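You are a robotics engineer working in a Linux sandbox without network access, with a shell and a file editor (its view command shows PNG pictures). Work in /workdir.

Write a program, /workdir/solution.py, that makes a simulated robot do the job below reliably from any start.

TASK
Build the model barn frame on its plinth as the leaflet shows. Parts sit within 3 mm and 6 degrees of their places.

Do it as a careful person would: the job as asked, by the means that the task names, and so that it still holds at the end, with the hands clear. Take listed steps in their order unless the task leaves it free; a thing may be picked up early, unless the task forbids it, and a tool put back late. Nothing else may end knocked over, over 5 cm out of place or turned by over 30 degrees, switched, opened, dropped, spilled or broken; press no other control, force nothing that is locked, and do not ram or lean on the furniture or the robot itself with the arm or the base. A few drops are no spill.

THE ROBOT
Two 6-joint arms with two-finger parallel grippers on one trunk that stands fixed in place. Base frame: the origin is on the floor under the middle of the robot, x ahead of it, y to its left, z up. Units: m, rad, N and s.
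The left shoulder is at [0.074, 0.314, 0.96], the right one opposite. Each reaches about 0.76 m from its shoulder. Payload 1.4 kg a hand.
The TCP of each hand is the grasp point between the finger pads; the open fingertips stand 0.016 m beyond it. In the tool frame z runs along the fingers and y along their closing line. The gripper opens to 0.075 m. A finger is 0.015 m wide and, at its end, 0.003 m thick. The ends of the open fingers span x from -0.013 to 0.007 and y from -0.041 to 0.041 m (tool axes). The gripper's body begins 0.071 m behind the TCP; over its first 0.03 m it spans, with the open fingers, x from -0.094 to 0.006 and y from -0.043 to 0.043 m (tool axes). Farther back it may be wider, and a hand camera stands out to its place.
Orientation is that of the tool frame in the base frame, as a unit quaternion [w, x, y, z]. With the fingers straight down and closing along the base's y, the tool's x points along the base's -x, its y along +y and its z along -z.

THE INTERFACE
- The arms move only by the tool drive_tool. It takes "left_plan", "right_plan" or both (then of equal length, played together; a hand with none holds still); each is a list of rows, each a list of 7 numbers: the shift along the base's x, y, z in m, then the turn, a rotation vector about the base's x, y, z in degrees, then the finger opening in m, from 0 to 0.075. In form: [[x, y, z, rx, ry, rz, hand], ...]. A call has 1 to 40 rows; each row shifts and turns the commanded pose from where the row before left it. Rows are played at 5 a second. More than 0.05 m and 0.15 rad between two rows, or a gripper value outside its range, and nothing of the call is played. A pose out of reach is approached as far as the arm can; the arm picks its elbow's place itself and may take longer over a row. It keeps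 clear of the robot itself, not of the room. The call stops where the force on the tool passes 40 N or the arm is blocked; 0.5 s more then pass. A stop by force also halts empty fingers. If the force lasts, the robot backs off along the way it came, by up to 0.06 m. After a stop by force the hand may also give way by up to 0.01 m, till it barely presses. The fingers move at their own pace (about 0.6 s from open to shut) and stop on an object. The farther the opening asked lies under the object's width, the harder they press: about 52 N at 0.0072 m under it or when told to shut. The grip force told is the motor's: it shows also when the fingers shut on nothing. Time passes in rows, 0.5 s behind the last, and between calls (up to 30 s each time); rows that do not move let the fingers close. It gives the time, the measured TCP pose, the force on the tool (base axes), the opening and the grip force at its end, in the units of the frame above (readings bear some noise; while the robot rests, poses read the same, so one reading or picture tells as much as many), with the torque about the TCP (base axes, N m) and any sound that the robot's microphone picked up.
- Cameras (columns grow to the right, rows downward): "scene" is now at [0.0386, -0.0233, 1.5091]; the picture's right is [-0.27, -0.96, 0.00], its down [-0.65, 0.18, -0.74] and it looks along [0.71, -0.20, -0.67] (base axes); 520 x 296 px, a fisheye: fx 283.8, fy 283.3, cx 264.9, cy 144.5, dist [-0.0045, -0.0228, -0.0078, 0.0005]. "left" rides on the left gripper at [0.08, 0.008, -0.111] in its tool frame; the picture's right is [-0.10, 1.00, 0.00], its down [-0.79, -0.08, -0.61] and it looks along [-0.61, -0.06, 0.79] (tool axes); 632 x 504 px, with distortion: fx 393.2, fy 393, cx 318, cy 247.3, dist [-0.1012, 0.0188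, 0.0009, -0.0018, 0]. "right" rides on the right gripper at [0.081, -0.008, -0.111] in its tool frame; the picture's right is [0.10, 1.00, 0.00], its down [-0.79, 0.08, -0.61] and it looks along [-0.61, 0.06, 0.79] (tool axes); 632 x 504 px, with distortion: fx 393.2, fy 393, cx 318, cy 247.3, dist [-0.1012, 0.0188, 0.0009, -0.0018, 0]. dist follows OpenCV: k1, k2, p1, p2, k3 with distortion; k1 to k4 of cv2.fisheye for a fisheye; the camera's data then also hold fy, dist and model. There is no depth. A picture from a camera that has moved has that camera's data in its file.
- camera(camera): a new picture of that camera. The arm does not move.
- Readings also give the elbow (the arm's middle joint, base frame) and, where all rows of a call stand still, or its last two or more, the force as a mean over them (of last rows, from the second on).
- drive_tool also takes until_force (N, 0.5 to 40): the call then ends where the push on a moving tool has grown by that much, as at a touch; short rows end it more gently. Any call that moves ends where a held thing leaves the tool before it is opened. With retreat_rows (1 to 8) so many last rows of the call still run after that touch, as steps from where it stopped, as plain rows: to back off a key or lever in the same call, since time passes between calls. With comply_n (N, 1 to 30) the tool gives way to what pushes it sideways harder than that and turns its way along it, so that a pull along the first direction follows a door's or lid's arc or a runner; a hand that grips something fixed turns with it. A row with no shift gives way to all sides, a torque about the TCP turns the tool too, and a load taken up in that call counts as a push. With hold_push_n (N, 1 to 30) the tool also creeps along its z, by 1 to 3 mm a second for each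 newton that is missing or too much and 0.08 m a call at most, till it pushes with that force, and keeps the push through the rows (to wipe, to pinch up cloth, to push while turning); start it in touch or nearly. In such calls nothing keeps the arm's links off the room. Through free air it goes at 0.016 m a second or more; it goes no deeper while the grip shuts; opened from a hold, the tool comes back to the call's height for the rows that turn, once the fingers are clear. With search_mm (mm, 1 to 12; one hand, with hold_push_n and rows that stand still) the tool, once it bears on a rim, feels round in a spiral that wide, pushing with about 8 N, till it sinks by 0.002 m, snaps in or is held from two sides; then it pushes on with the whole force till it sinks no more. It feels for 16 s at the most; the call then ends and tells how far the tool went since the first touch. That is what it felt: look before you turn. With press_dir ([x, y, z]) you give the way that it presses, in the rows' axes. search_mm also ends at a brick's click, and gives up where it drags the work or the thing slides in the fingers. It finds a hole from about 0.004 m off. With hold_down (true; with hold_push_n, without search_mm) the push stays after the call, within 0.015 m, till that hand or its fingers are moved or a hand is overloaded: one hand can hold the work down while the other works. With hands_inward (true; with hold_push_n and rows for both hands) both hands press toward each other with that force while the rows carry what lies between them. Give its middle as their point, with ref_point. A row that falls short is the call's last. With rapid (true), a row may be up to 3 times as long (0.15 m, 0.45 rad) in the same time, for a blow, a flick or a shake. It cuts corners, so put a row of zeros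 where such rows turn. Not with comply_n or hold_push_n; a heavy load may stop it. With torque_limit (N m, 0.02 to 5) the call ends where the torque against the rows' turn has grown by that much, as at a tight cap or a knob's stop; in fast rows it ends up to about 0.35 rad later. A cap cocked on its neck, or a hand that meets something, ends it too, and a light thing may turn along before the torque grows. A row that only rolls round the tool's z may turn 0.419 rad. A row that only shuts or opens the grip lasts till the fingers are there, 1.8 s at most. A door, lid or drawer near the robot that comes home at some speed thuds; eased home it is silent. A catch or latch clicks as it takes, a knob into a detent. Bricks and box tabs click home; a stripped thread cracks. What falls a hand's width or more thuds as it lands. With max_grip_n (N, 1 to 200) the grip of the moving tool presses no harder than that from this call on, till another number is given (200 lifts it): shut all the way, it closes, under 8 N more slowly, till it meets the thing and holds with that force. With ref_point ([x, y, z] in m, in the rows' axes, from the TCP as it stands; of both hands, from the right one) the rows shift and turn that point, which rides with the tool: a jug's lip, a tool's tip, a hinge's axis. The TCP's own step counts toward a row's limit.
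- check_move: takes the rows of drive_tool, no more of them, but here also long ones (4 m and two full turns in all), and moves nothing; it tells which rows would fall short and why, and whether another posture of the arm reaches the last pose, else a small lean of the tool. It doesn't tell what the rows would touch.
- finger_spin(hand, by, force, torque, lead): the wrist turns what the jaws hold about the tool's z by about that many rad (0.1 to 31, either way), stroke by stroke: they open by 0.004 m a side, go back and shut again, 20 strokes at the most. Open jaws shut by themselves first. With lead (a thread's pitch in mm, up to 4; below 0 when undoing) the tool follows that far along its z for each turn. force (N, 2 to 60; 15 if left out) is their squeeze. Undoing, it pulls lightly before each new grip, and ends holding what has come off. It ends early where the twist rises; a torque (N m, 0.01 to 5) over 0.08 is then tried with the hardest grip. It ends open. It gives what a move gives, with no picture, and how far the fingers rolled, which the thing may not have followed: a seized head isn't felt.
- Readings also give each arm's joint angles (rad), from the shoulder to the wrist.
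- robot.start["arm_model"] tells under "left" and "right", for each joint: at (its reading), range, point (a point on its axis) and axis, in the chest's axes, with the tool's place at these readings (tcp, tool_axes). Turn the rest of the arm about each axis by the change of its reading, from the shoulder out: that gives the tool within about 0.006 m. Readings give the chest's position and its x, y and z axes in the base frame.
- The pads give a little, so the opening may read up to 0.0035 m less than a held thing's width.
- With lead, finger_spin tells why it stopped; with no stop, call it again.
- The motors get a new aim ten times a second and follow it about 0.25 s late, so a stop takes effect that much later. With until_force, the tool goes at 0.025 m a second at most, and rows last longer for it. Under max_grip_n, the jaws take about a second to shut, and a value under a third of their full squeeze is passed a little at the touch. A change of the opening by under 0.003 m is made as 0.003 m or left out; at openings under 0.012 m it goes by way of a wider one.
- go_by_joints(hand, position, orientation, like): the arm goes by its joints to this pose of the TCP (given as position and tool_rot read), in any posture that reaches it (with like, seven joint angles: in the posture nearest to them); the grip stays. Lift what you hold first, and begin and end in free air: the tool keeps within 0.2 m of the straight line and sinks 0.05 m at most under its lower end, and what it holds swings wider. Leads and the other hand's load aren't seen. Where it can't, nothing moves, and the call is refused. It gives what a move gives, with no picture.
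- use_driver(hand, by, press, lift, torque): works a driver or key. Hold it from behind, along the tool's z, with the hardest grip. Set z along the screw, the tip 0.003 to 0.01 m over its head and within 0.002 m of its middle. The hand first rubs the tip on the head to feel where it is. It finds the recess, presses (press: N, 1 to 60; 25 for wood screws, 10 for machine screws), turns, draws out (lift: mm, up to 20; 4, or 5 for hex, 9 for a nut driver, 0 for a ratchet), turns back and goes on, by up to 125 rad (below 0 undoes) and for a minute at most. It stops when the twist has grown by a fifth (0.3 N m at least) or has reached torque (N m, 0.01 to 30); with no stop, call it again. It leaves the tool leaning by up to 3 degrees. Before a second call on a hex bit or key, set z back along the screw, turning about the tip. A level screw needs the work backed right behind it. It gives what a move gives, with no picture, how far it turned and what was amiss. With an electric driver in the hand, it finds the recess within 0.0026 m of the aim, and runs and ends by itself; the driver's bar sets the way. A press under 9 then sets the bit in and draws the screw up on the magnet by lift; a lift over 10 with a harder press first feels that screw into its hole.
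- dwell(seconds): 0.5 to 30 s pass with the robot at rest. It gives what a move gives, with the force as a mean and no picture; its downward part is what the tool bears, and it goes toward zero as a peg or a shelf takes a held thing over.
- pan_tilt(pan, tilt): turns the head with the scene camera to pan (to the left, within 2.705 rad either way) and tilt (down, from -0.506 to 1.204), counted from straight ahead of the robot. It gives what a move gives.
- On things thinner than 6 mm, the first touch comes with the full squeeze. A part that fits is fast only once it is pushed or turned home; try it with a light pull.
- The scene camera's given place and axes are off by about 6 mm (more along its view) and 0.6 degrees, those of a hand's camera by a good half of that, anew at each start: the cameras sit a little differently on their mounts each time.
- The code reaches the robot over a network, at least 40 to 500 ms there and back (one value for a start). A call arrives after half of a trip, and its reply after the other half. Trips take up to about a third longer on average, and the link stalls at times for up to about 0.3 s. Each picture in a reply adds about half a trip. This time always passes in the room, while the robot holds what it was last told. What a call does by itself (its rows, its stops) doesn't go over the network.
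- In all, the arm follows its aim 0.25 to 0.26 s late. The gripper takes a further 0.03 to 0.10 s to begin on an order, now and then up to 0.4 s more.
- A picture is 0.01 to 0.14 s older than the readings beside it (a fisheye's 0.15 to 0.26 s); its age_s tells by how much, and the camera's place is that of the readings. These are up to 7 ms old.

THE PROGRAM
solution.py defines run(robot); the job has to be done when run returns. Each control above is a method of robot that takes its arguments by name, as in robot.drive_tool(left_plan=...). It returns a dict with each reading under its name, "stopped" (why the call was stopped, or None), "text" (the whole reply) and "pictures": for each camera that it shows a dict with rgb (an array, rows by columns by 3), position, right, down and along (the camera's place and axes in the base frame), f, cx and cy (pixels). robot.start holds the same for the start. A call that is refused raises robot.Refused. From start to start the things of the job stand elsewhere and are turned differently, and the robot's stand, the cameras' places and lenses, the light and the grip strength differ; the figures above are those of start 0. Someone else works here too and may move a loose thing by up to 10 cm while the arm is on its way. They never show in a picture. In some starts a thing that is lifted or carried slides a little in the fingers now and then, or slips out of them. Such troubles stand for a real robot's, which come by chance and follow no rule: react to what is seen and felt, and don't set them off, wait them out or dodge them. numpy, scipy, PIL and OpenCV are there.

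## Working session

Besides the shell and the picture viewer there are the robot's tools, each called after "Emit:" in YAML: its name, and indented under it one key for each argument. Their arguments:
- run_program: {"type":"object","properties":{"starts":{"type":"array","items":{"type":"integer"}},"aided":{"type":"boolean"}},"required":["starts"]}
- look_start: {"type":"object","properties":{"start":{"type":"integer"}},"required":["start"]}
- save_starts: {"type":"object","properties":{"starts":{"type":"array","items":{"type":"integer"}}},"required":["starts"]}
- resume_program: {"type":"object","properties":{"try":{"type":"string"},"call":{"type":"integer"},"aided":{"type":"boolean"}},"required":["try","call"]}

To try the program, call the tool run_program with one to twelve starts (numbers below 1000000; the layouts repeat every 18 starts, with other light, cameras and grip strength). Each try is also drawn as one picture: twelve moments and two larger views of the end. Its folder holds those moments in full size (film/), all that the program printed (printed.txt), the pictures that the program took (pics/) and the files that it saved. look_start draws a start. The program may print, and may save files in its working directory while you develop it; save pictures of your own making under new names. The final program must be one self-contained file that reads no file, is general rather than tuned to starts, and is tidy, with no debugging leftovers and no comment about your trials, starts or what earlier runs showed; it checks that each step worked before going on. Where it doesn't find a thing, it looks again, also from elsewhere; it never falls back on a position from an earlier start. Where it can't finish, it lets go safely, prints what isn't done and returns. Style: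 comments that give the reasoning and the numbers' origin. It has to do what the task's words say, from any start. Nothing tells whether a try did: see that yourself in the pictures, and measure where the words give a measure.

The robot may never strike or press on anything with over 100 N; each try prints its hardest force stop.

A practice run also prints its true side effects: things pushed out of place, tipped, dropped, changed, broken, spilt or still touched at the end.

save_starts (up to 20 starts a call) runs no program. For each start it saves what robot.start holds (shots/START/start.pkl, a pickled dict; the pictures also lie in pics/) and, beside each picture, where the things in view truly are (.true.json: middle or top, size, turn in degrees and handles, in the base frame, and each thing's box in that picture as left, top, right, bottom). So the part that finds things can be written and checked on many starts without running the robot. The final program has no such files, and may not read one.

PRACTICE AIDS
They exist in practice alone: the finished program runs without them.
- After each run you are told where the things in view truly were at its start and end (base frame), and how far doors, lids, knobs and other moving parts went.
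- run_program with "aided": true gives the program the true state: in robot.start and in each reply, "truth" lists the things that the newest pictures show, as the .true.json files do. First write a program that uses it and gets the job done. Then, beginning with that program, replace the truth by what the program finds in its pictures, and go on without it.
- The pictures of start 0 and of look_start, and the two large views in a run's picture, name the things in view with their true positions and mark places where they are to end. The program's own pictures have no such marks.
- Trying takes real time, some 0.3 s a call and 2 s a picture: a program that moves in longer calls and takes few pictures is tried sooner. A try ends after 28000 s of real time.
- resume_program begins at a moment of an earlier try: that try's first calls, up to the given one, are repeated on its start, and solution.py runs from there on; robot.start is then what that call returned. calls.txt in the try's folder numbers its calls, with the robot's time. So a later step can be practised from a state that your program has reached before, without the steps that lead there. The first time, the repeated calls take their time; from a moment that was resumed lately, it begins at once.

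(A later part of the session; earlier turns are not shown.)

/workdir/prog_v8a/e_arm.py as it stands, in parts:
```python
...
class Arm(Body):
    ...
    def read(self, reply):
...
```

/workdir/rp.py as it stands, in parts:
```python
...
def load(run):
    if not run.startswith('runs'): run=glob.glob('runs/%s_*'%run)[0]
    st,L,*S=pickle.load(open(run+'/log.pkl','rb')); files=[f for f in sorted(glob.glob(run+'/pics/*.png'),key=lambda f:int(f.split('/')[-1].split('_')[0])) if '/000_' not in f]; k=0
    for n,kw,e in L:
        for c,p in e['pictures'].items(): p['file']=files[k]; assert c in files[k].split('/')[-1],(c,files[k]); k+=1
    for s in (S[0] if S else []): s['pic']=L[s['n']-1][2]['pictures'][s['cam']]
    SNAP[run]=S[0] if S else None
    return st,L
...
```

```bash
cd /workdir; awk '/^643 r/{f=1} f' runs/026_start402/log.txt | cut -c1-200 | grep -v 'reach d' | head -120; python - <<'EOF'
exec(open('rp.py').read())
st,L=load('runs/026_start402')
for k in (547,549): 
    n,kw,e=L[k]; print(k+1,n,{a:(np.round(b,4) if not isinstance(b,list) else np.round(b,4)[-3:]) for a,b in kw.items()}, e['text'][:400], [x for x in e if 'reach' in x])
EOF
```

```text
643 r  inspe d[ 0.  -0.3 -0.2] purlin@0.7(26) purlin@0.1(12) vr0 low purl:298/0.16
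guess ridge [443.9 -41.5 930.9] yaw 92 up [-0.1  1.   0. ] (3.3s)
adopt ridge True [452.9 -41.7 941.3] yaw 95 up [ 0.  0. -1.] (0.6s)
  x verify the ridge cannot be found
!at 643 Setback: the ridge cannot be found
648 r  inspe d[ 0.5 -0.9  0. ] purlin@0.7(13) purlin@0.1(16) vr0 low 
guess ridge [450.8 -40.1 941.3] yaw 92 up [-0.   0.2 -1. ] (0.8s)
adopt ridge True [456.9 -40.4 937.5] yaw 96 up [ 0.  0. -1.] (0.6s)
651 l  inspe d[0.8 0.3 0.5] purlin@0.7(14) purlin@0.1(14) vr0 low ridg:323/0.44 lant:138/0.43
guess ridge [441.5 -43.2 950.7] yaw -90 up [ 0.1 -0.2 -1. ] (1.3s)
adopt ridge True [454.5 -41.2 917.7] yaw 94 up [-0. -0.  1.] (0.6s)
653 l  inspe d[-0.3 -1.8  0. ] purlin@0.7(5) purlin@0.1(4) vr9 low plin:44/0.43
!verified 653 ridge [453.2 -40.7 919. ] yaw 94 up [ 0. -0.  1.] (6.5s)
LEG ridge right cost 11.4 pitch 10 open 16/16 to [452.7 -42.3 919.3] yaw -86 up [ 0. -0.  1.]  (0.8s)
665 r  pick  d[-0.   1.3 -0.4] slip[-0.4  0.1 -0.7][0.1 0.8 0.1] ridge:138/0.74 low 
667 r  put   d[ 2.  -2.1 -0.5] err[ 1.8 -3.  44.1][ 0.1 -0.4 -0.1] slip[ 0.3 -0.  -0.3][-0.   0.6 -0. ] ridge:142/0.73 low 
670 r  put   d[-1.   2.3 -0.2] err[-1.8  1.3 14.3][0.2 0.3 0.4] slip[ 0.1 -0.  -0. ][0.  0.2 0. ] ridge:137/0.69 low 
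673 r  put   d[-0.2  1.7  0.9] err[ 0.3  1.6 16. ][ 0.4 -0.   0.1] slip[ 0.2 -0.  -0.2][-0.   0.3 -0. ] ridge:137/0.75 low 
676 r  put   d[ 0.1  1.3 -0. ] err[-0.4  0.3 14.3][0.2 0.3 0.1] slip[ 0.1 -0.  -0.1][-0.   0.2 -0. ] ridge:138/0.70 low 
678 rP put   d[-0.1  0.3  0.2] err[0.4 1.1 4. ][ 1.5 -0.8  0.3] roof[ 0.5 -0.4 -0. ] slip[ 0.5 -0.  -0.7][-0.1  1.  -0.1] ridge:138/0.82 low 
680 rP put   d[-0.7  1.4  0.4] err[0.6 1.4 1. ][ 2.1 -0.7  0.4] roof[ 1.2 -0.6  0. ] slip[ 0.4 -0.  -0.8][-0.1  1.3 -0.1] ridge:138/0.80 low 
684 r  put   d[-0.3  1.6  0.3] err[-0.3  2.9 18.5][ 0.4 -0.   0.2] slip[ 0.1 -0.  -0.1][ 0.   0.2 -0. ] ridge:136/0.60 low 
687 r  put   d[-0.2  1.1  0.2] err[ 0.1  2.1 16.3][ 0.3 -0.3  0.4] slip[ 0.1 -0.  -0.1][ 0.   0.2 -0. ] ridge:135/0.60 low plat:43/0.42
690 r  put   d[-0.4  1.4 -0.2] err[-0.2  0.8 15.7][0.  0.3 0. ] slip[ 0.1 -0.  -0.1][ 0.   0.1 -0. ] ridge:139/0.65 low 
692 rP put   d[-0.2  0.6  0.8] err[0.2 1.8 1.9][ 1.5 -0.2  0.2] roof[ 0.5 -0.2 -0.1] slip[ 0.2 -0.  -0.6][-0.1  0.8 -0.1] ridge:129/0.79 low 
694 rP put   d[-0.4  1.4  0.9] err[0.4 1.5 1.7][ 1.9 -0.7  0.3] roof[ 0.4 -0.3 -0.1] slip[ 0.3 -0.  -0.8][-0.1  1.  -0.1] ridge:135/0.81 low 
698 r  put   d[-0.   1.7  0.1] err[-0.9  2.  16. ][0.5 0.3 0.3] slip[ 0.1 -0.  -0.1][0.1 0.1 0. ] ridge:137/0.64 low 
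701 r  put   d[-0.5  1.1  0.3] err[ 0.8  2.6 16.4][0.2 0.  0.1] slip[ 0.1 -0.  -0.1][0.1 0.1 0. ] ridge:139/0.65 low 
704 r  put   d[0.  1.6 0.1] err[-1.  -0.3 16.9][ 0.3 -0.1 -0.2] slip[ 0.1 -0.  -0.1][0.1 0.1 0. ] ridge:134/0.65 low 
707 r  put   d[-0.1  0.4  0.2] err[ 0.2  1.7 15.4][0.3 0.1 0.4] slip[ 0.1 -0.  -0.1][0.  0.1 0. ] ridge:139/0.66 low 
709 rP put   d[-0.5  1.2  0.3] err[-0.1  1.4  2.8][ 1.6 -0.8  0.3] roof[ 0.5 -0.3 -0. ] slip[ 0.3  0.  -0.6][-0.1  0.8 -0. ] ridge:130/0.78 low 
711 rP put   d[-0.6  1.4  0.5] err[0.  1.3 0.8][ 2.1 -0.6  0.3] roof[ 0.6 -0.4 -0. ] slip[ 0.3 -0.  -0.7][ 0.   1.1 -0.1] ridge:134/0.67 low 
715 r  put   d[0.1 1.8 0.6] err[-0.9  1.5 16.9][ 2.2 -0.2  0.4] slip[ 0.8 -0.1 -1.5][-0.1  2.3 -0.2] ridge:141/0.78 low 
718 r  put   d[0.1 0.6 0.2] err[ 0.4  0.5 14.7][0.3 0.3 0. ] slip[ 0.  0. -0.][-0.  0.  0.] ridge:141/0.78 low 
720 rP put   d[-0.2  0.7  0.1] err[0.3 1.5 4.9][ 1.  -0.8  0.4] roof[ 0.8 -0.6  0.1] slip[ 0.   0.  -0.1][0.  0.1 0. ] ridge:143/0.75 low 
722 rP put   d[-0.6  1.  -0.2] err[0.3 1.7 1. ][ 2.3 -0.5  0.3] roof[ 1.1 -0.6  0.1] slip[ 0.4  0.1 -0.8][0.  1.3 0.1] ridge:147/0.77 low 
726 r  put   d[-0.2  1.6  0.4] err[-0.6  3.7 17.1][ 1.7 -0.   0.2] slip[ 0.5  0.  -1.5][-0.1  1.7  0.1] ridge:149/0.83 low 
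729 r  put   d[-0.3  0.8 -0.3] err[ 0.1  1.1 15. ][ 0.1 -0.3  0.2] slip[-0.  0.  0.][-0. -0.  0.] ridge:147/0.85 low 
732 r  put   d[ 0.3  1.  -0.4] err[ 0.1 -0.1 16.7][ 0.2 -0.   0. ] slip[-0. -0.  0.][ 0. -0.  0.] ridge:146/0.82 low 
734 rP put   d[-0.1  0.7  0. ] err[0.1 2.2 3.8][ 1.3 -0.4  0.3] roof[ 0.8 -0.4 -0. ] slip[-0.  0.  0.][0. 0. 0.] ridge:146/0.82 low 
736 rP put   d[-0.7  1.4  0.8] err[0.2 2.2 1.1][ 1.6 -0.2  0.3] roof[ 0.7 -0.9  0. ] slip[-0.1 -0.  -0.3][0.1 0.3 0.1] ridge:157/0.77 low 
!at 737 Setback: the ridge does not go home
LEG ridge right cost 17.1 pitch 3 open -12/16 to [452.5 -42.6 919.4] yaw -86 up [ 0. -0.  1.]  (0.9s)
740 r  put   d[ 1.1 -1.1 -1.8] err[ 1.3  0.9 51.8][ 0.4 -1.  -0.1] slip[ 0.  -0.1 -0.1][0.2 0.  0. ] ridge:161/0.81 low 
743 r  put   d[-0.4  1.8 -0.3] err[-0.7  2.5 16.6][ 0.4  0.1 -0.1] slip[ 0.1 -0.1 -0.1][0.2 0.1 0. ] ridge:161/0.79 low 
746 r  put   d[-0.2  1.6  0.4] err[-0.   1.6 14.4][-0.1  0.1  0. ] slip[ 0.  -0.1 -0.1][0.2 0.  0. ] ridge:158/0.81 low plat:42/0.43
749 r  put   d[ 0.1  1.3 -0.4] err[-0.7  0.8 14.5][ 0.2 -0.2  0.1] slip[ 0.  -0.  -0.1][0.1 0.  0. ] ridge:161/0.78 low 
752 r  put   d[0.2 0.5 0.5] err[ 1.2  0.6 14. ][-0.1  0.5  0.2] slip[ 0.  -0.  -0.1][0.1 0.  0. ] ridge:161/0.78 low 
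754 rP put   d[-0.4  0.7  0.1] err[-0.3  2.6  1.9][ 1.5 -0.1  0.1] roof[1.  0.1 0.1] slip[-0.1  0.  -0.3][0.  0.2 0.1] ridge:158/0.78 low 
756 rP put   d[-0.9  1.7  0.5] err[-0.3  2.7  1.5][ 1.8 -0.1  0.2] roof[ 0.4 -0.3  0.1] slip[-0.2  0.  -0.3][0.  0.2 0.1] ridge:154/0.79 low 
760 r  put   d[-0.2  1.4 -0.3] err[-0.3  1.2 14.9][0.5 0.3 0.2] slip[ 0.  -0.  -0.1][0.1 0.  0. ] ridge:161/0.81 low 
763 r  put   d[-0.1  1.  -0.9] err[-1.   3.5 15.2][ 0.  -0.3  0.4] slip[ 0. -0. -0.][0.1 0.  0. ] ridge:161/0.78 low 
766 r  put   d[0.1 0.4 0.8] err[ 0.3  0.1 14.3][-0.3  0.4  0. ] slip[ 0. -0. -0.][0.1 0.  0. ] ridge:161/0.81 low 
768 rP put   d[-0.7  0.7 -0.5] err[-0.3  1.   2.3][ 1.4 -0.3  0.1] roof[0.3 0.1 0.1] slip[-0.1  0.  -0.3][0.  0.2 0.1] ridge:158/0.77 low 
770 rP put   d[-1.1  1.4  0.9] err[-0.1  0.7  1.5][ 1.4 -0.4  0.2] roof[ 0.4 -0.3  0.1] slip[-0.1  0.  -0.2][0.  0.2 0.1] ridge:153/0.76 low 
773 r  put   d[ 0.   1.6 -0. ] SET[-0.3 -0.4  0.2][ 0.2  0.1 -0.2] ridge:163/0.71 low lant:52/0.45
775 r  inspe d[ 1.  -1.4  0.8] purlin@5.9(21) purlin@0.2(13) ridge@-0.5(26) low 
777 r  inspe d[ 0.5 -0.5 -0.7] purlin@5.7(23) purlin@4.6(14) ridge@-0.5(40) low 
LEG lantern right cost 24.6 pitch 90 open 16/16 to [ 553.7 -364.3  760.4] yaw 155 up [ 0.  -1.   0.1] STOP (0.7s)
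793 r  pick  d[ 0.4  1.3 -0.7] slip[ 0.7  1.1 -0.3][-0.1  0.2  1.8] lantern:234/0.75 low 
795 r  put   d[ 0.4 -0.5 -0.5] err[-3.5  3.1 43.4][0.5 0.6 0.4] slip[ 0.   0.  -0.1][0.1 0.  0.1] lantern:236/0.72 low 
798 r  put   d[0.7 1.5 1.5] err[-0.4  2.8 16. ][-0.2  0.1  0.2] slip[ 0.  0. -0.][ 0. -0.  0.] lantern:236/0.75 low 
800 rP put   d[0.5 0.2 1.4] err[-0.3  0.2  1.5][ 0.4 -0.1 -0.1] roof[ 0.  -0.4 -0. ] slip[ 0.   0.  -0.1][0.  0.  0.1] lantern:237/0.71 low 
803 r  put   d[ 0.6  1.5 -1.2] SET[-0.3  0.3  1.5][ 1.1 -0.3 -0.1] lantern:264/0.71 low 
LEG lantern right cost 13.7 pitch 45 open 16/16 to [453.1 -43.2 932.2] yaw -86 up [0. 0. 1.]  (0.0s)
819 r  pick  d[ 0.3 -0.3 -1.3] slip[-0.1  0.8  0.4][-1.1 -0.2  0.7] lantern:180/0.79 low 
822 r  put   d[ 0.8 -0.4 -0.5] err[-2.4 -2.8 52.2][ 0.1 -0.1  0. ] slip[-0.1  0.1  0.1][-0.  -0.   0.1] lantern:179/0.78 low 
825 r  put   d[-1.1  2.2  1.5] err[ 2.2  3.8 18.7][0.5 0.1 0.4] slip[-0.1  0.   0.1][ 0.  -0.1  0.1] lantern:179/0.76 low 
828 r  put   d[-0.2  1.1  0.3] err[-2.4  1.8 17.6][0.3 0.2 0.3] slip[-0.1  0.   0.1][-0.  -0.1  0. ] lantern:179/0.74 low 
831 r  put   d[-0.1  0.5  0.3] err[-0.   1.6 17.9][0.3 0.1 0.1] slip[-0.1  0.   0.1][-0.  -0.1  0. ] lantern:179/0.76 low 
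834 r  put   d[-0.2  0.8  0. ] err[-0.2  1.8 18.7][ 0.1 -0.3  0.2] slip[-0.1  0.   0.1][-0.  -0.1  0. ] lantern:178/0.76 low 
836 rP put   d[-0.2  0.5  0.3] err[ 0.7 -0.5  0.5][ 0.1 -1.   0.2] roof[ 0.7 -2.7  0.1] slip[-0.2 -0.1  0.1][ 0.2 -0.4  0. ] lantern:179/0.76 low 
839 r  put   d[-0.3  0.9  1.3] SET[ 0.2  0.8 -0.2][-0.5  0.   0.2] lantern:210/0.83 low 
841 r  inspe d[-0.3  0.2  0.3] purlin@5.8(14) purlin@4.7(6) ridge@-0.4(18) low 
844 l  inspe d[ 0.7  0.2 -0.1] purlin@5.8(6) purlin@4.7(18) ridge@-0.4(49) low 
The frame is built.
548 drive_tool {'right_plan': array([[-0. , -0. , -0. , -0.3,  0.3, -0. ,  0. ],
       [ 0. ,  0. ,  0. ,  0. ,  0. ,  0. ,  0. ],
       [ 0. ,  0. ,  0. ,  0. ,  0. ,  0. ,  0. ]])} time_s: 1204.0
left_position: [0.2126, 0.4248, 0.9951]
left_tool_rot: [0.042, -0.019, 0.998, 0.032]
left_force: [-0.3, 0.8, 0.5]
left_mean force: [0.39, 0.06, -0.15]
left_torque: [-0.04, -0.03, -0.01]
left_grip_width: 0.0399
left_gripper_force: 0.0
left_joint angles: [-0.564, -0.241, 0.0, 1.965, 1.311, 1.581, -0.527]
left_elbow: [0.0242, 0.277, 1.2161]
right_position: [0.4536, -0.0131, 0.9482]
rig []
550 drive_tool {'right_plan': array([[0., 0., 0., 0., 0., 0., 0.],
       [0., 0., 0., 0., 0., 0., 0.],
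       [0., 0., 0., 0., 0., 0., 0.]]), 'max_grip_n': np.int64(40)} time_s: 1206.4
left_position: [0.2126, 0.4248, 0.9951]
left_tool_rot: [0.042, -0.019, 0.998, 0.032]
left_force: [0.8, 0.7, 0.0]
left_mean force: [0.08, 0.06, 0.04]
left_torque: [0.03, -0.02, -0.04]
left_grip_width: 0.0399
left_gripper_force: 0.1
left_joint angles: [-0.564, -0.241, 0.0, 1.965, 1.311, 1.581, -0.527]
left_elbow: [0.0242, 0.277, 1.2161]
right_position: [0.4532, -0.0124, 0.95]
right_to ['right hand out of reach, approached as far as the arm can']
```

```bash
cd /workdir; cat tr.py; cat y4.py; python - <<'EOF'
exec(open('rp.py').read())
st,L=load('runs/026_start402')
last=None
for k,(n,kw,e) in enumerate(L):
    if k>470 and e.get('truth'):
        t=e['truth']
        if k<480: print(t[0] if isinstance(t,list) else t); 
        break
EOF
```

```text
# true errors on the plinth from the last truth of aided runs
import sys,glob,pickle,numpy as np
np.set_printoptions(suppress=True,precision=1,linewidth=200)
NOM={'barn post':[(x,y,71.5) for x in(-96,0,96) for y in(-48,48)],'wall plate':[(0,-48,115),(0,48,115)],'roof truss':[(x,0,154.5) for x in(-96,0,96)],'roof purlin':[(0,-38,162),(0,38,162)],'ridge beam':[(0,0,191)],'roof lantern':[(0,0,217.5)]}
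for r in sys.argv[1:]:
    L=pickle.load(open(r+'/log.pkl','rb'))[1]; T=[e['truth'] for _,_,e in L if e.get('truth') and any(t['name']=='barn plinth' for t in e['truth'])][-1]
    p=[t for t in T if t['name']=='barn plinth'][0]; a=np.radians(p['yaw']); R=np.array([[np.cos(a),np.sin(a),0],[-np.sin(a),np.cos(a),0],[0,0,1]]); print(r)
    for n,N in NOM.items():
        o=[]
        for t in T:
            if t['name']==n:
                c=R@(np.array(t['centre'])-[*p['centre'][:2],.74])*1e3; d=c-N; o.append(str(d[np.linalg.norm(d,axis=1).argmin()])+'t%d'%t['tilt'])
        print('  ',n,*o)
# est vs truth of roof beams along the plinth (last snapshot)
exec(open('rp.py').read())
A=[]
for r in sys.argv[1:]:
    st,L,S=pickle.load(open(r+'/log.pkl','rb')); s=S[-1]
    T=[e['truth'] for _,_,e in L if e.get('truth') and sum(t['name']=='roof truss' for t in e['truth'])==3][-1]
    P=[T_ for k,T_,p,_ in s['things'] if k=='plinth'][0]
    ref=np.mean([t['centre'] for t in T if t['name'] in('roof truss','wall plate','barn plinth')],0); o=[]
    for k,M,p,_ in s['things']:
        if k in('purlin','ridge','lantern') and p in('roof','ridge'):
            e=(inv(P)@M)[:3,3]*1e3; D=[(np.array(t['centre'])-ref)@P[:3,:3]*1e3 for t in T if k in t['name']]
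            if D: d=min(D,key=lambda d:abs(d[1]-e[1])); o.append('%s %.1f/%.1f'%(k[0],e[0],d[0])); A.append((k=='purlin',e[0],d[0]))
    print(r[5:],*o)
A=np.array(A)
for v in (1,0):
    B=A[A[:,0]==v]; print('rms',np.sqrt(((B[:,1]-B[:,2])**2).mean()),'slope',B[:,1]@B[:,2]/(B[:,1]@B[:,1]),'true rms',np.sqrt((B[:,2]**2).mean()))
{'name': 'barn plinth', 'centre': [0.453, -0.047, 0.755], 'size': [0.24, 0.14, 0.03], 'yaw': -86.0, 'tilt': 0, 'foot_top_z': [0.74, 0.77]}
```

```bash
cd /workdir; cat > z14.py <<'EOF'
# true lengthwise place of roof beams through a run
exec(open('rp.py').read())
st,L=load(sys.argv[1]); last=None; P=None
for k,(n,kw,e) in enumerate(L):
    t=e.get('truth')
    if not t: continue
    for p in t:
        if p['name']=='barn plinth': P=p
    if P is None: continue
    a=np.radians(P['yaw']); R=np.array([[np.cos(a),np.sin(a),0],[-np.sin(a),np.cos(a),0],[0,0,1]])
    o=[(p['name'][:9],*np.round(R@(np.array(p['centre'])-[*P['centre'][:2],.74])*1e3).astype(int).tolist()) for p in t if ('purlin' in p['name'] or 'ridge' in p['name']) and p['centre'][2]>.88]
    s=' '.join('%s:%d,%d,%d'%x for x in o)
    if s!=last and o: print(k+1,n,s)
    last=s
EOF
python z14.py runs/026_start402 | awk '$1>500' | cut -c1-120 | head -80
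```

```text
520 drive_tool roof purl:0,39,162 roof purl:-1,-37,162 ridge bea:-4,3,236
522 drive_tool roof purl:0,39,162 roof purl:-1,-37,162 ridge bea:-5,-5,210
523 drive_tool roof purl:0,39,162 roof purl:-1,-37,162 ridge bea:-1,0,203
525 drive_tool roof purl:0,39,162 roof purl:-1,-37,162 ridge bea:-4,-4,211
526 drive_tool roof purl:0,39,162 roof purl:-1,-37,162 ridge bea:-2,1,206
528 drive_tool roof purl:0,39,162 roof purl:-1,-37,162 ridge bea:-4,-4,209
529 drive_tool roof purl:0,39,162 roof purl:-1,-37,162 ridge bea:-1,0,206
531 drive_tool roof purl:0,39,162 roof purl:-1,-37,162 ridge bea:-5,-5,211
532 drive_tool roof purl:0,39,162 roof purl:-1,-37,162 ridge bea:-2,-1,204
534 drive_tool roof purl:0,39,162 roof purl:-1,-37,162 ridge bea:-3,1,191
536 drive_tool roof purl:0,39,162 roof purl:-1,-37,162 ridge bea:-3,1,205
537 drive_tool roof purl:0,39,162 roof purl:-1,-37,162 ridge bea:-5,-3,209
538 drive_tool roof purl:0,39,162 roof purl:-1,-37,162 ridge bea:-2,0,204
540 drive_tool roof purl:0,39,162 roof purl:-1,-37,162 ridge bea:-4,-5,208
541 drive_tool roof purl:0,39,162 roof purl:-1,-37,162 ridge bea:0,2,206
543 drive_tool roof purl:0,39,162 roof purl:-1,-37,162 ridge bea:-5,-4,209
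544 drive_tool roof purl:0,39,162 roof purl:-1,-37,162 ridge bea:-2,0,205
546 drive_tool roof purl:0,39,162 roof purl:-1,-37,162 ridge bea:-2,0,195
548 drive_tool roof purl:-2,40,162 roof purl:-3,-36,162 ridge bea:-3,2,191
550 drive_tool roof purl:-1,39,162 roof purl:-2,-37,162 ridge bea:-2,1,191
663 drive_tool roof purl:0,39,162 roof purl:-2,-37,162 ridge bea:-2,1,191
664 drive_tool roof purl:-1,38,162 roof purl:-2,-38,162 ridge bea:-1,0,225
666 drive_tool roof purl:-1,38,162 roof purl:-2,-38,162 ridge bea:3,2,234
668 drive_tool roof purl:-1,38,162 roof purl:-2,-38,162 ridge bea:-3,-3,205
669 drive_tool roof purl:-1,38,162 roof purl:-2,-38,162 ridge bea:-2,-2,205
671 drive_tool roof purl:-1,38,162 roof purl:-2,-38,162 ridge bea:-2,-1,207
672 drive_tool roof purl:-1,38,162 roof purl:-2,-38,162 ridge bea:-2,0,206
674 drive_tool roof purl:-1,38,162 roof purl:-2,-38,162 ridge bea:-3,-1,206
675 drive_tool roof purl:-1,38,162 roof purl:-2,-38,162 ridge bea:0,0,204
677 drive_tool roof purl:-1,38,162 roof purl:-3,-37,162 ridge bea:-1,1,193
679 drive_tool roof purl:-2,39,162 roof purl:-4,-37,162 ridge bea:-2,1,191
681 drive_tool roof purl:-2,38,162 roof purl:-3,-37,162 ridge bea:1,1,205
682 drive_tool roof purl:-2,38,162 roof purl:-3,-37,162 ridge bea:-3,-1,208
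683 drive_tool roof purl:-2,38,162 roof purl:-3,-37,162 ridge bea:-3,0,209
685 drive_tool roof purl:-2,38,162 roof purl:-3,-37,162 ridge bea:-2,0,208
686 drive_tool roof purl:-2,38,162 roof purl:-3,-37,162 ridge bea:-2,0,207
687 camera roof purl:-2,38,162 roof purl:-3,-37,162 ridge bea:-2,1,207
688 drive_tool roof purl:-2,38,162 roof purl:-3,-37,162 ridge bea:-3,1,208
689 drive_tool roof purl:-2,38,162 roof purl:-3,-37,162 ridge bea:-1,0,206
691 drive_tool roof purl:-2,38,162 roof purl:-4,-37,162 ridge bea:-2,1,192
693 drive_tool roof purl:-2,38,162 roof purl:-3,-37,162 ridge bea:-1,1,192
695 drive_tool roof purl:-2,38,162 roof purl:-3,-37,162 ridge bea:1,0,205
696 drive_tool roof purl:-2,38,162 roof purl:-3,-37,162 ridge bea:-3,0,208
697 drive_tool roof purl:-2,38,162 roof purl:-3,-37,162 ridge bea:-2,-1,206
699 drive_tool roof purl:-2,38,162 roof purl:-3,-37,162 ridge bea:-2,-1,207
700 drive_tool roof purl:-2,38,162 roof purl:-3,-37,162 ridge bea:-3,1,207
702 drive_tool roof purl:-2,38,162 roof purl:-3,-37,162 ridge bea:-2,-1,208
703 drive_tool roof purl:-2,38,162 roof purl:-3,-37,162 ridge bea:0,-1,207
705 drive_tool roof purl:-2,38,162 roof purl:-3,-37,162 ridge bea:-1,-1,207
706 drive_tool roof purl:-2,38,162 roof purl:-3,-37,162 ridge bea:-2,1,206
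708 drive_tool roof purl:-2,38,162 roof purl:-4,-37,162 ridge bea:-1,0,193
710 drive_tool roof purl:-3,39,162 roof purl:-4,-37,162 ridge bea:-1,1,191
712 drive_tool roof purl:-2,38,162 roof purl:-4,-37,162 ridge bea:1,3,206
713 drive_tool roof purl:-2,38,162 roof purl:-4,-37,162 ridge bea:-4,-1,207
714 drive_tool roof purl:-2,38,162 roof purl:-4,-37,162 ridge bea:-1,0,206
716 drive_tool roof purl:-2,38,162 roof purl:-4,-37,162 ridge bea:-2,-1,205
717 drive_tool roof purl:-2,38,162 roof purl:-4,-38,162 ridge bea:0,1,204
719 drive_tool roof purl:-4,38,162 roof purl:-5,-37,162 ridge bea:-1,1,194
721 drive_tool roof purl:-4,39,162 roof purl:-6,-37,162 ridge bea:-2,1,191
722 camera roof purl:-4,38,162 roof purl:-6,-37,162 ridge bea:-2,1,191
723 drive_tool roof purl:-4,38,162 roof purl:-5,-37,162 ridge bea:1,2,206
724 drive_tool roof purl:-4,38,162 roof purl:-5,-37,162 ridge bea:-5,-1,208
725 drive_tool roof purl:-4,38,162 roof purl:-5,-37,162 ridge bea:-3,0,206
727 drive_tool roof purl:-4,38,162 roof purl:-5,-37,162 ridge bea:-1,-2,206
728 drive_tool roof purl:-4,38,162 roof purl:-5,-37,162 ridge bea:-1,1,204
730 drive_tool roof purl:-4,38,162 roof purl:-5,-37,162 ridge bea:-2,0,207
731 drive_tool roof purl:-4,38,162 roof purl:-5,-37,162 ridge bea:0,1,206
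733 drive_tool roof purl:-5,38,162 roof purl:-7,-37,162 ridge bea:-2,1,193
735 drive_tool roof purl:-5,39,162 roof purl:-7,-37,162 ridge bea:-2,1,191
737 drive_tool roof purl:-4,38,162 roof purl:-5,-38,162 ridge bea:2,1,201
738 drive_tool roof purl:-4,38,162 roof purl:-5,-38,162 ridge bea:2,3,229
739 drive_tool roof purl:-4,38,162 roof purl:-5,-38,162 ridge bea:-1,1,242
741 drive_tool roof purl:-4,38,162 roof purl:-5,-38,162 ridge bea:-6,-1,207
742 drive_tool roof purl:-4,38,162 roof purl:-5,-38,162 ridge bea:-2,-1,207
744 drive_tool roof purl:-4,38,162 roof purl:-5,-38,162 ridge bea:-1,0,209
745 drive_tool roof purl:-4,38,162 roof purl:-5,-38,162 ridge bea:-1,0,204
747 drive_tool roof purl:-4,38,162 roof purl:-5,-38,162 ridge bea:-1,0,208
748 drive_tool roof purl:-4,38,162 roof purl:-5,-38,162 ridge bea:-1,-1,204
750 drive_tool roof purl:-4,38,162 roof purl:-5,-38,162 ridge bea:-1,-1,208
751 drive_tool roof purl:-4,38,162 roof purl:-5,-38,162 ridge bea:0,1,204
```

```bash
cd /workdir; awk '/DROP/{f=1} f' runs/026_start405/log.txt | grep -v '^ *[0-9]\|^guess\|^adopt\|  x ' | cut -c1-170 | head -70; awk '$1>=104 && $1<=126' runs/026_start405/log.txt | cut -c1-200
```

```text
!DROP 106 post 0.51 [374.6 115.  858.9]
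!at 111 Setback: the post is not where it was
LEG post left cost 10.1 pitch 0 open -5/16 to [295.1 397.2 739.1] yaw 91 up [-0.  0.  1.] STOP (0.4s)
!at 124 Setback: the post is not where it was
!verified 135 post [296.  384.1 748.9] yaw -173 up [-0.  1. -0.] (4.4s)
LEG post left cost 10.5 pitch 10 open 16/16 to [384.6  23.3 753.1] yaw -1 up [-0. -0.  1.]  (5.3s)
LEG post left cost 10.4 pitch 0 open 16/16 to [386.4 119.3 753.1] yaw -91 up [ 0. -0.  1.]  (5.4s)
LEG post left cost 10.4 pitch 0 open 16/16 to [288.6  25.1 753.1] yaw -1 up [-0. -0.  1.]  (3.3s)
LEG post left cost 24.1 pitch 90 open 16/16 to [284.8 330.3 746.1] yaw -94 up [-1.  0. -0.] STOP (3.4s)
LEG post left cost 13.8 pitch 55 open 16/16 to [290.4 121.1 753.1] yaw -91 up [ 0. -0.  1.]  (2.1s)
!at 319 Setback: the post does not go home
LEG post left cost 24.6 pitch 62 open -13/16 to [287.8 519.9 746.2] yaw -96 up [-1. -0.  0.] STOP (0.4s)
LEG post left cost 13.7 pitch 50 open 16/16 to [290.5 121.1 753.2] yaw 89 up [-0.  0.  1.]  (1.9s)
!at 336 Setback: the post is not where it was
!verified 347 post [372.8 470.  746.5] yaw 8 up [-0.  1.  0.] (4.3s)
LEG post left cost 13.9 pitch 50 open 16/16 to [290.4 121.2 753.2] yaw 89 up [-0.  0.  1.]  (2.0s)
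!at 377 Setback: the post is not where it was
LEG post left cost 11.4 pitch 50 open -13/16 to [383.5 437.9 746.2] yaw 84 up [ 1. -0. -0.] STOP (0.4s)
LEG post left cost 18.0 pitch 60 open 16/16 to [290.3 121.3 753.2] yaw 89 up [-0.  0.  1.]  (2.4s)
!at 468 Setback: the post does not go home
LEG post left cost 30.4 pitch 64 open -13/16 to [432.3 484.6 746.2] yaw 84 up [ 1. -0. -0.] STOP (0.5s)
LEG post left cost 18.5 pitch 60 open 16/16 to [290.4 121.3 753.2] yaw -91 up [ 0. -0.  1.]  (2.3s)
!at 480 Setback: there is no free path
LEG post left cost 19.7 pitch 50 open 16/16 to [290.4 121.3 753.2] yaw 89 up [-0.  0.  1.]  (2.3s)
!at 509 Setback: the post is not where it was
LEG post left cost 11.4 pitch 50 open -13/16 to [424.6 541.6 746.2] yaw 84 up [ 1. -0.  0.] STOP (0.4s)
LEG post left cost 20.2 pitch 55 open 16/16 to [290.4 121.2 753.2] yaw -91 up [ 0. -0.  1.]  (2.5s)
!at 567 Setback: the left arm stopped: out of reach
LEG post left cost 34.2 pitch 86 open -13/16 to [295.9 591.2 746.2] yaw -96 up [-1. -0.  0.] STOP (0.6s)
LEG post left cost 18.0 pitch 60 open 16/16 to [290.3 121.3 753.2] yaw -91 up [ 0. -0.  1.]  (2.2s)
!at 633 Setback: the left arm stopped: stopped in row 17 (left hand): the arm was blocked (hand on something outside); the commanded pose is now the measured one
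LEG post left cost 34.4 pitch 77 open -13/16 to [323.5 539.6 746.2] yaw -96 up [-1. -0.  0.] STOP (0.6s)
LEG post left cost 24.0 pitch 50 open 16/16 to [292.4 423.8 739.2] yaw -81 up [ 0. -0.  1.] STOP (2.9s)
!SOUND 673 ['heard: thud']
!at 676 Setback: the post is not where it was
!verified 687 post [297.5 411.3 747.1] yaw 15 up [-0.1  1.   0.3] (4.2s)
LEG post left cost 23.0 pitch 45 open 16/16 to [338.9 472.7 739.2] yaw 91 up [-0.  0.  1.] STOP (2.9s)
!SOUND 707 ['heard: thud']
!at 710 Setback: the post is not where it was
!verified 721 post [309.9 587.  747.3] yaw 21 up [ 0.  1. -0.] (4.2s)
LEG post left cost 24.0 pitch 50 open 16/16 to [327.5 455.8 739.2] yaw -30 up [ 0. -0.  1.] STOP (2.9s)
LEG post left cost 10.3 pitch 0 open 16/16 to [290.3 121.2 753.2] yaw -91 up [ 0. -0.  1.]  (0.4s)
LEG plate right cost 11.2 pitch 20 open 16/16 to [384.6  23.6 849.2] yaw 89 up [-0. -0.  1.]  (0.1s)
!verified 807 purlin [ 440.7 -287.9  756.2] yaw -0 up [0. 0. 1.] (6.0s)
LEG plate right cost 10.6 pitch 10 open 16/16 to [288.4  25.  849.1] yaw 89 up [-0. -0.  1.]  (0.0s)
LEG truss left cost 11.3 pitch 20 open 16/16 to [334.5 -71.8 859.1] yaw 179 up [-0.  0.  1.]  (0.1s)
!DROP 845 truss 0.09 [445.2 257.6 872.6]
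!at 847 Setback: the truss has left the fingers
!verified 855 truss [443.9 258.4 747.2] yaw 90 up [-0. -0.  1.] (2.8s)
LEG truss left cost 13.0 pitch 40 open 16/16 to [334.6 -71.8 859.1] yaw 179 up [-0.  0.  1.]  (0.1s)
LEG truss left cost 10.8 pitch 10 open 16/16 to [336.4  24.1 859.1] yaw 179 up [-0.  0.  1.]  (0.0s)
LEG truss left cost 11.2 pitch 20 open 16/16 to [338.3 120.2 859.1] yaw 179 up [-0.  0.  1.]  (0.0s)
LEG purlin right cost 11.3 pitch 20 open 16/16 to [374.5  23.5 893.1] yaw 89 up [-0. -0.  1.]  (0.1s)
LEG purlin right cost 10.7 pitch 10 open 16/16 to [298.6  24.8 893.1] yaw 89 up [-0. -0.  1.]  (0.0s)
LEG ridge right cost 11.2 pitch 20 open 16/16 to [336.7  24.2 919.1] yaw 89 up [-0. -0.  1.]  (0.0s)
LEG lantern right cost 11.2 pitch 20 open 16/16 to [336.9  23.  932.1] yaw 89 up [ 0. -0.  1.]  (0.0s)
The frame is built.
105 l  pick  d[ 0.1 -0.4  0.1] slip[ 0.1  0.7 -0.3][-0.4 -0.2  0. ] post:150/0.87 low 
110 l  put   d[1.1 0.1 0.2] err[-0.2 -1.8 51. ][-0.3  0.2  0.2] slip[-0.1  0.   0. ][-0. -0. -0.] post:120/0.22 low post:120/0.22
111 l  put   d[ 0.  -0.1  0. ] err[-0.1 -1.9 51. ][-0.3  0.2  0.2] slip[-0.1  0.  -0. ][-0. -0.  0.] post:121/0.22 low post:121/0.22
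115 l  put   d[ 0.3 -0.8  0.2] err[-1.  -0.1 46.2][0.1 0.2 0.6] slip[ 0.  0. -0.][ 0.  0. -0.] post:136/0.12 low post:136/0.12
118 l  put   d[ 0.1 -0.1  1. ] err[ 1.3 -7.9 20.2][-1.1 -0.4 -0.2] slip[-0.  0. -0.][ 0. -0. -0.] post:136/0.13 low post:136/0.13
120 lP put   d[-0.2 -1.   0.1] err[ 0.  -1.1 -2. ][-0.7 -0.7  0.4] roof[0. 0. 0.] slip[ 0.1 -1.   0. ][0.7 0.  0. ] post:129/0.17 low post:129/0.17
123 l  put   d[-0.5 -0.3 -0.3] SET[ 0.2 -1.   0. ][-0.  -2.3  0.9] post:115/0.36 low post:115/0.36
124 l  put   d[-0.  0. -0.] SET[ 0.2 -1.   0.1][-0.1 -2.3  1.2] post:119/0.34 low post:119/0.34
```

```bash
cd /workdir; awk '$1+0>=255 && $1+0<=380' runs/026_start405/log.txt | cut -c1-190
```

```text
255 l  put   d[ 0.   0.4 -0.9] err[-1.3 -1.4 20.2][-0.3  0.2 -0.2] slip[-0.1 -0.   0.1][-0. -0. -0.] post:114/0.65 low 
258 l  put   d[ 0.4  0.7 -0.1] err[ 0.   0.6 22.5][-0.   0.1  0.1] slip[ 0.  -0.  -0.1][0. 0. 0.] post:113/0.59 low plat:66/0.45
260 lP put   d[ 0.7 -0.3  0.9] err[ -0.7 -15.4  19.2][-4.5  1.5 -2.1] roof[0. 0. 0.] slip[ 0.6 -2.1 -1.3][ 1.8  0.9 -0.5] post:102/0.55 low 
262 lP put   d[0.1 0.  0.6] err[ -0.3 -12.6  18. ][-7.   0.3 -3.4] roof[0. 0. 0.] slip[ 1.9 -2.  -1. ][ 1.8  1.3 -0.4] post:95/0.59 low 
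266 l  put   d[ 0.1  0.4 -0.1] err[ 2.4  2.4 29.5][ 3.9 -0.5 -0.7] slip[ 4.3 -0.3 -7. ][0.4 5.6 0.1] post:103/0.66 low plat:67/0.44
269 l  put   d[-0.2  0.4 -0.9] err[-2.4  2.7 20.4][ 0.5  0.2 -0. ] slip[ 0.1 -0.  -0.2][0.1 0.1 0.1] post:95/0.77 low 
272 l  put   d[ 0.2  0.4 -0.5] err[-1.4  1.3 21.6][ 0.1  0.6 -0. ] slip[ 0.1 -0.  -0.1][0.1 0.1 0. ] post:90/0.73 low 
275 l  put   d[-0.   0.8 -0.8] err[ 0.7  0.6 22. ][-0.1 -0.2  0.2] slip[ 0.1  0.  -0.1][-0.   0.1 -0. ] post:91/0.74 low 
277 lP put   d[0.5 0.3 1. ] err[  0.5 -15.4  18.5][-5.3  0.6 -2. ] roof[0. 0. 0.] slip[ 0.4 -1.7 -1. ][ 1.4  0.6 -0.7] post:84/0.54 low 
279 lP put   d[-0.1 -0.3  1. ] err[  2.2 -11.   18.7][-6.3 -1.1 -2.6] roof[0. 0. 0.] slip[ 0.7 -0.4 -1.4][ 0.4  0.9 -0. ] post:83/0.51 low 
283 l  put   d[ 0.3  0.8 -1. ] err[-0.8 -2.9 25.2][-0.8 -0.1 -0.5] slip[ 0.1  0.  -0.2][-0.1  0.2 -0. ] post:89/0.62 low 
286 l  put   d[-0.2  0.   0. ] err[-0.8 -1.5 22.7][-0.4  0.1 -0. ] slip[ 0.1  0.  -0.2][-0.   0.1 -0. ] post:88/0.68 low plat:65/0.44
289 l  put   d[-0.2  0.5 -0.7] err[-1.4  0.  21.7][0.  0.5 0.2] slip[ 0.1  0.  -0.2][0.  0.1 0. ] post:88/0.73 low 
292 l  put   d[-0.3  0.5 -0.5] err[ 1.   1.5 22.8][ 0.6 -0.5  0.4] slip[ 0.1  0.  -0.1][-0.2  0.1 -0.1] post:91/0.74 low 
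294 lP put   d[0.9 0.4 1.1] err[  1.3 -16.4  18.2][-5.2  0.4 -2.3] roof[0. 0. 0.] slip[ 0.3 -1.8 -1.4][ 1.4  0.7 -0.7] post:82/0.59 low 
296 lP put   d[ 0.4 -0.8  1.8] err[ 3.3 -8.5 18.4][-6.3 -0.5 -2.1] roof[0. 0. 0.] slip[ 0.9 -0.4 -0.9][ 0.3  0.7 -0.1] post:80/0.56 low 
300 l  put   d[-0.2  0.5 -0.6] err[ 1.  -2.1 25.2][-0.7 -0.3 -0.3] slip[ 0.1  0.  -0.1][0.  0.1 0. ] post:86/0.61 low 
303 l  put   d[ 1.   0.6 -0.1] err[-1.4 -0.9 22.6][-0.1  0.1 -0.3] slip[ 0.1 -0.  -0.1][0.1 0.1 0. ] post:90/0.71 low plat:67/0.40
306 l  put   d[-0.3  0.3 -0.5] err[-1.   0.2 21.6][-0.2 -0.1 -0. ] slip[ 0.1  0.  -0.1][0.  0.1 0. ] post:87/0.68 low 
308 lP put   d[ 0.3 -0.   1.4] err[ -1.  -15.   17.7][-5.3  1.4 -2.1] roof[0. 0. 0.] slip[ 0.  -2.3 -1.4][ 1.7  0.6 -0.9] post:84/0.59 low 
310 lP put   d[ 0.7 -1.2  2.3] err[  1.9 -10.6  18.3][-6.8  0.3 -1.9] roof[0. 0. 0.] slip[ 0.4 -0.3 -0.3][ 0.2  0.3 -0.1] post:78/0.50 low 
314 l  put   d[-0.1  0.6 -0.6] err[-0.1  0.5 21. ][-0.   0.1 -0.3] slip[ 0.1 -0.  -0.1][0.  0.1 0. ] post:90/0.71 low 
316 lP put   d[ 0.3 -0.4  1.4] err[ -1.6 -13.5  16.5][-4.7  2.3 -1.3] roof[0. 0. 0.] slip[ 0.5 -2.3 -1. ][ 1.7  0.6 -0.9] post:82/0.57 low 
318 lP put   d[ 0.5 -0.5  1.8] err[ 0.7  2.8 16.6][ 3.3 -0.4 -1.6] roof[0. 0. 0.] slip[  5.6  -0.4 -13.2][ 0.2 10.4 -0.3] post:73/0.78 low 
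322 l  put   d[0.1 0.  0.1] err[-1.5  4.4 46.7][0.9 0.3 0. ] slip[ 0.1  0.  -0.1][-0.   0.1  0. ] post:105/0.56 low 
325 l  put   d[-0.3  0.  -0.1] err[-0.4  1.9 18.2][1.1 0.3 0.1] slip[ 0.1  0.  -0.1][-0.1  0.1 -0. ] post:105/0.58 low 
327 lP put   d[ 1.4 -0.3  0.5] err[-0.1  1.   5.5][ 1.8 -0.   0.2] roof[0. 0. 0.] slip[ 0.9 -0.1 -1.8][ 0.1  1.2 -0. ] post:104/0.63 low 
329 lP put   d[ 0.5 -0.2  0.1] err[0.4 0.5 5.5][ 2.4  0.4 -0.4] roof[0. 0. 0.] slip[ 0.9 -0.1 -1.8][0.2 1.1 0. ] post:103/0.63 low 
332 l  put   d[-0.7  0.6 -0.1] SET[ 0.5 -0.2  0.5][-0.7 -0.1 -0.4] post:148/0.69 low 
335 l  reach d[ 0.1 -0.   0. ] err[-2.1  3.9 56.5][ 1.9 -0.2  0.9] post:133/0.01 low post:133/0.01
336 l  reach d[0. 0. 0.] err[-2.   3.9 56.6][ 1.8 -0.2  0.9] post:133/0.01 low post:133/0.01
339 l  inspe d[-1.1 -0.1 -0.8] low post:199/0.05
341 l  inspe d[0.1 0.  0. ] low post:159/0.03
345 l  inspe d[-1.1  1.  -0.3] low 
347 l  inspe d[-0.2 -0.  -0.5] low 
349 l  reach d[ 0.7 -0.8 -0.3] err[-0.8  3.2 56.2][ 1.  -0.1  0.2] post:135/0.69 low 
352 l  reach d[-0.2 -2.  -1. ] err[-0.7  0.1 15.1][ 0.3  0.4 -0.3] post:130/0.56 low 
354 l  reach d[ 0.4 -0.2  0.2] err[0.9 0.6 0.8][ 0.2  0.3 -0.1] post:74/0.72 low 
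357 l  pick  d[ 0.6 -0.9 -0.8] slip[-0.6  0.3 -0.2][-0.2 -0.1 -0.1] post:77/0.48 low 
359 l  put   d[-0.1  0.2  1.2] err[ 1.5  3.2 55.4][ 0.5 -1.2 -0.1] slip[-0.1  0.  -0. ][ 0.1 -0.1 -0. ] post:77/0.47 low 
362 l  put   d[-0.1 -0.8  0.7] err[ 1.5  1.4 21.9][ 0.5 -0.3 -0.1] slip[-0.1 -0.   0. ][ 0. -0. -0.] post:78/0.48 low 
365 l  put   d[-0.1 -0.4  0.4] err[-1.8  0.4 22. ][0.3 0.  0.1] slip[-0.  0.  0.][ 0. -0. -0.] post:79/0.47 low 
368 l  put   d[ 0.1 -0.3  0.5] err[ 0.6 -0.3 23.8][-0.1  0.1 -0.1] slip[-0.1 -0.  -0. ][ 0. -0. -0.] post:78/0.45 low 
370 lP put   d[0.4 0.4 1.2] err[ 2.7 -8.4 18.6][-3.1 -0.4  1.6] roof[0. 0. 0.] slip[-2.1 -1.5 -2.7][ 1.3 -3.2  0.1] post:85/0.50 low 
372 lP put   d[-0.1 -0.9  2. ] err[ 2.1 -8.3 18.8][-4.3 -2.3  0.5] roof[0. 0. 0.] slip[-1.8 -1.4 -2.5][ 1.3 -2.9  0.1] post:88/0.46 low 
376 l  put   d[-0.1 -0.1  0.7] err[-1.3 -2.4 22.7][-0.4 -0.  -0. ] slip[-0.  0. -0.][-0. -0. -0.] post:81/0.25 low post:81/0.25
377 l  put   d[-0.  0. -0.] err[-1.3 -2.3 22.7][-0.3 -0.  -0. ] slip[-0.  0. -0.][-0. -0.  0.] post:81/0.24 low post:81/0.24
```

```bash
cd /workdir; python ov.py runs/026_start405 -c 2 258 260 111 318; python - <<'EOF'
exec(open('rp.py').read())
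st,L=load('runs/026_start405')
for k in (256,258,260,632):
    e=L[k][2]; print(k+1,L[k][0],e['left_position'],e['left_tool_rot'],e['left_force'],e['left_torque'],e['left_joint angles'],e['left_elbow'],[l for l in e['text'].split('\n') if ':' not in l or 'leant' in l])
print([(t['name'],t['centre'],t['tilt']) for t in L[258][2]['truth']])
EOF
```

```text
257 drive_tool [0.2885, 0.1297, 0.8623] [0.333, 0.629, 0.621, -0.329] [0.2, -0.5, 3.7] [0.1, 0.08, 0.08] [0.248, -0.012, 0.0, 2.522, 0.286, 0.641, -1.161] [0.0758, 0.2959, 1.2241] []
259 drive_tool [0.2885, 0.1203, 0.8555] [0.358, 0.62, 0.599, -0.359] [-2.2, 3.6, 12.0] [0.3, 0.19, -0.04] [0.239, 0.051, 0.0, 2.555, 0.164, 0.548, -1.157] [0.092, 0.2921, 1.2237] []
261 drive_tool [0.2886, 0.1285, 0.8539] [0.371, 0.621, 0.583, -0.369] [-5.3, -3.7, 9.9] [-0.14, 0.12, 0.04] [0.185, 0.077, 0.0, 2.553, 0.211, 0.492, -1.267] [0.0999, 0.2931, 1.223] []
633 drive_tool [0.2906, 0.1281, 0.8242] [0.45, 0.546, 0.545, -0.449] [-1.8, -0.3, 8.2] [1.72, -0.04, 0.0] [0.073, 0.38, 0.0, 2.651, -0.255, 0.206, -1.201] [0.1779, 0.2911, 1.205] []
[('barn plinth', [0.335, 0.022, 0.755], 0), ('barn post', [0.285, -0.073, 0.811], 0), ('barn post', [0.381, -0.075, 0.811], 0), ('barn post', [0.29, 0.113, 0.811], 176), ('barn post', [0.383, 0.021, 0.811], 0), ('barn post', [0.385, 0.117, 0.811], 0), ('barn post', [0.287, 0.023, 0.811], 0), ('wall plate', [0.44, -0.164, 0.762], 0), ('wall plate', [0.44, -0.208, 0.762], 0), ('roof truss', [0.443, 0.254, 0.782], 0), ('roof truss', [0.498, 0.254, 0.782], 0), ('roof truss', [0.553, 0.254, 0.782], 0), ('roof purlin', [0.44, -0.25, 0.765], 0), ('roof purlin', [0.44, -0.29, 0.765], 0), ('ridge beam', [0.44, -0.331, 0.768], 0), ('roof lantern', [0.431, -0.382, 0.772], 0)]
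```

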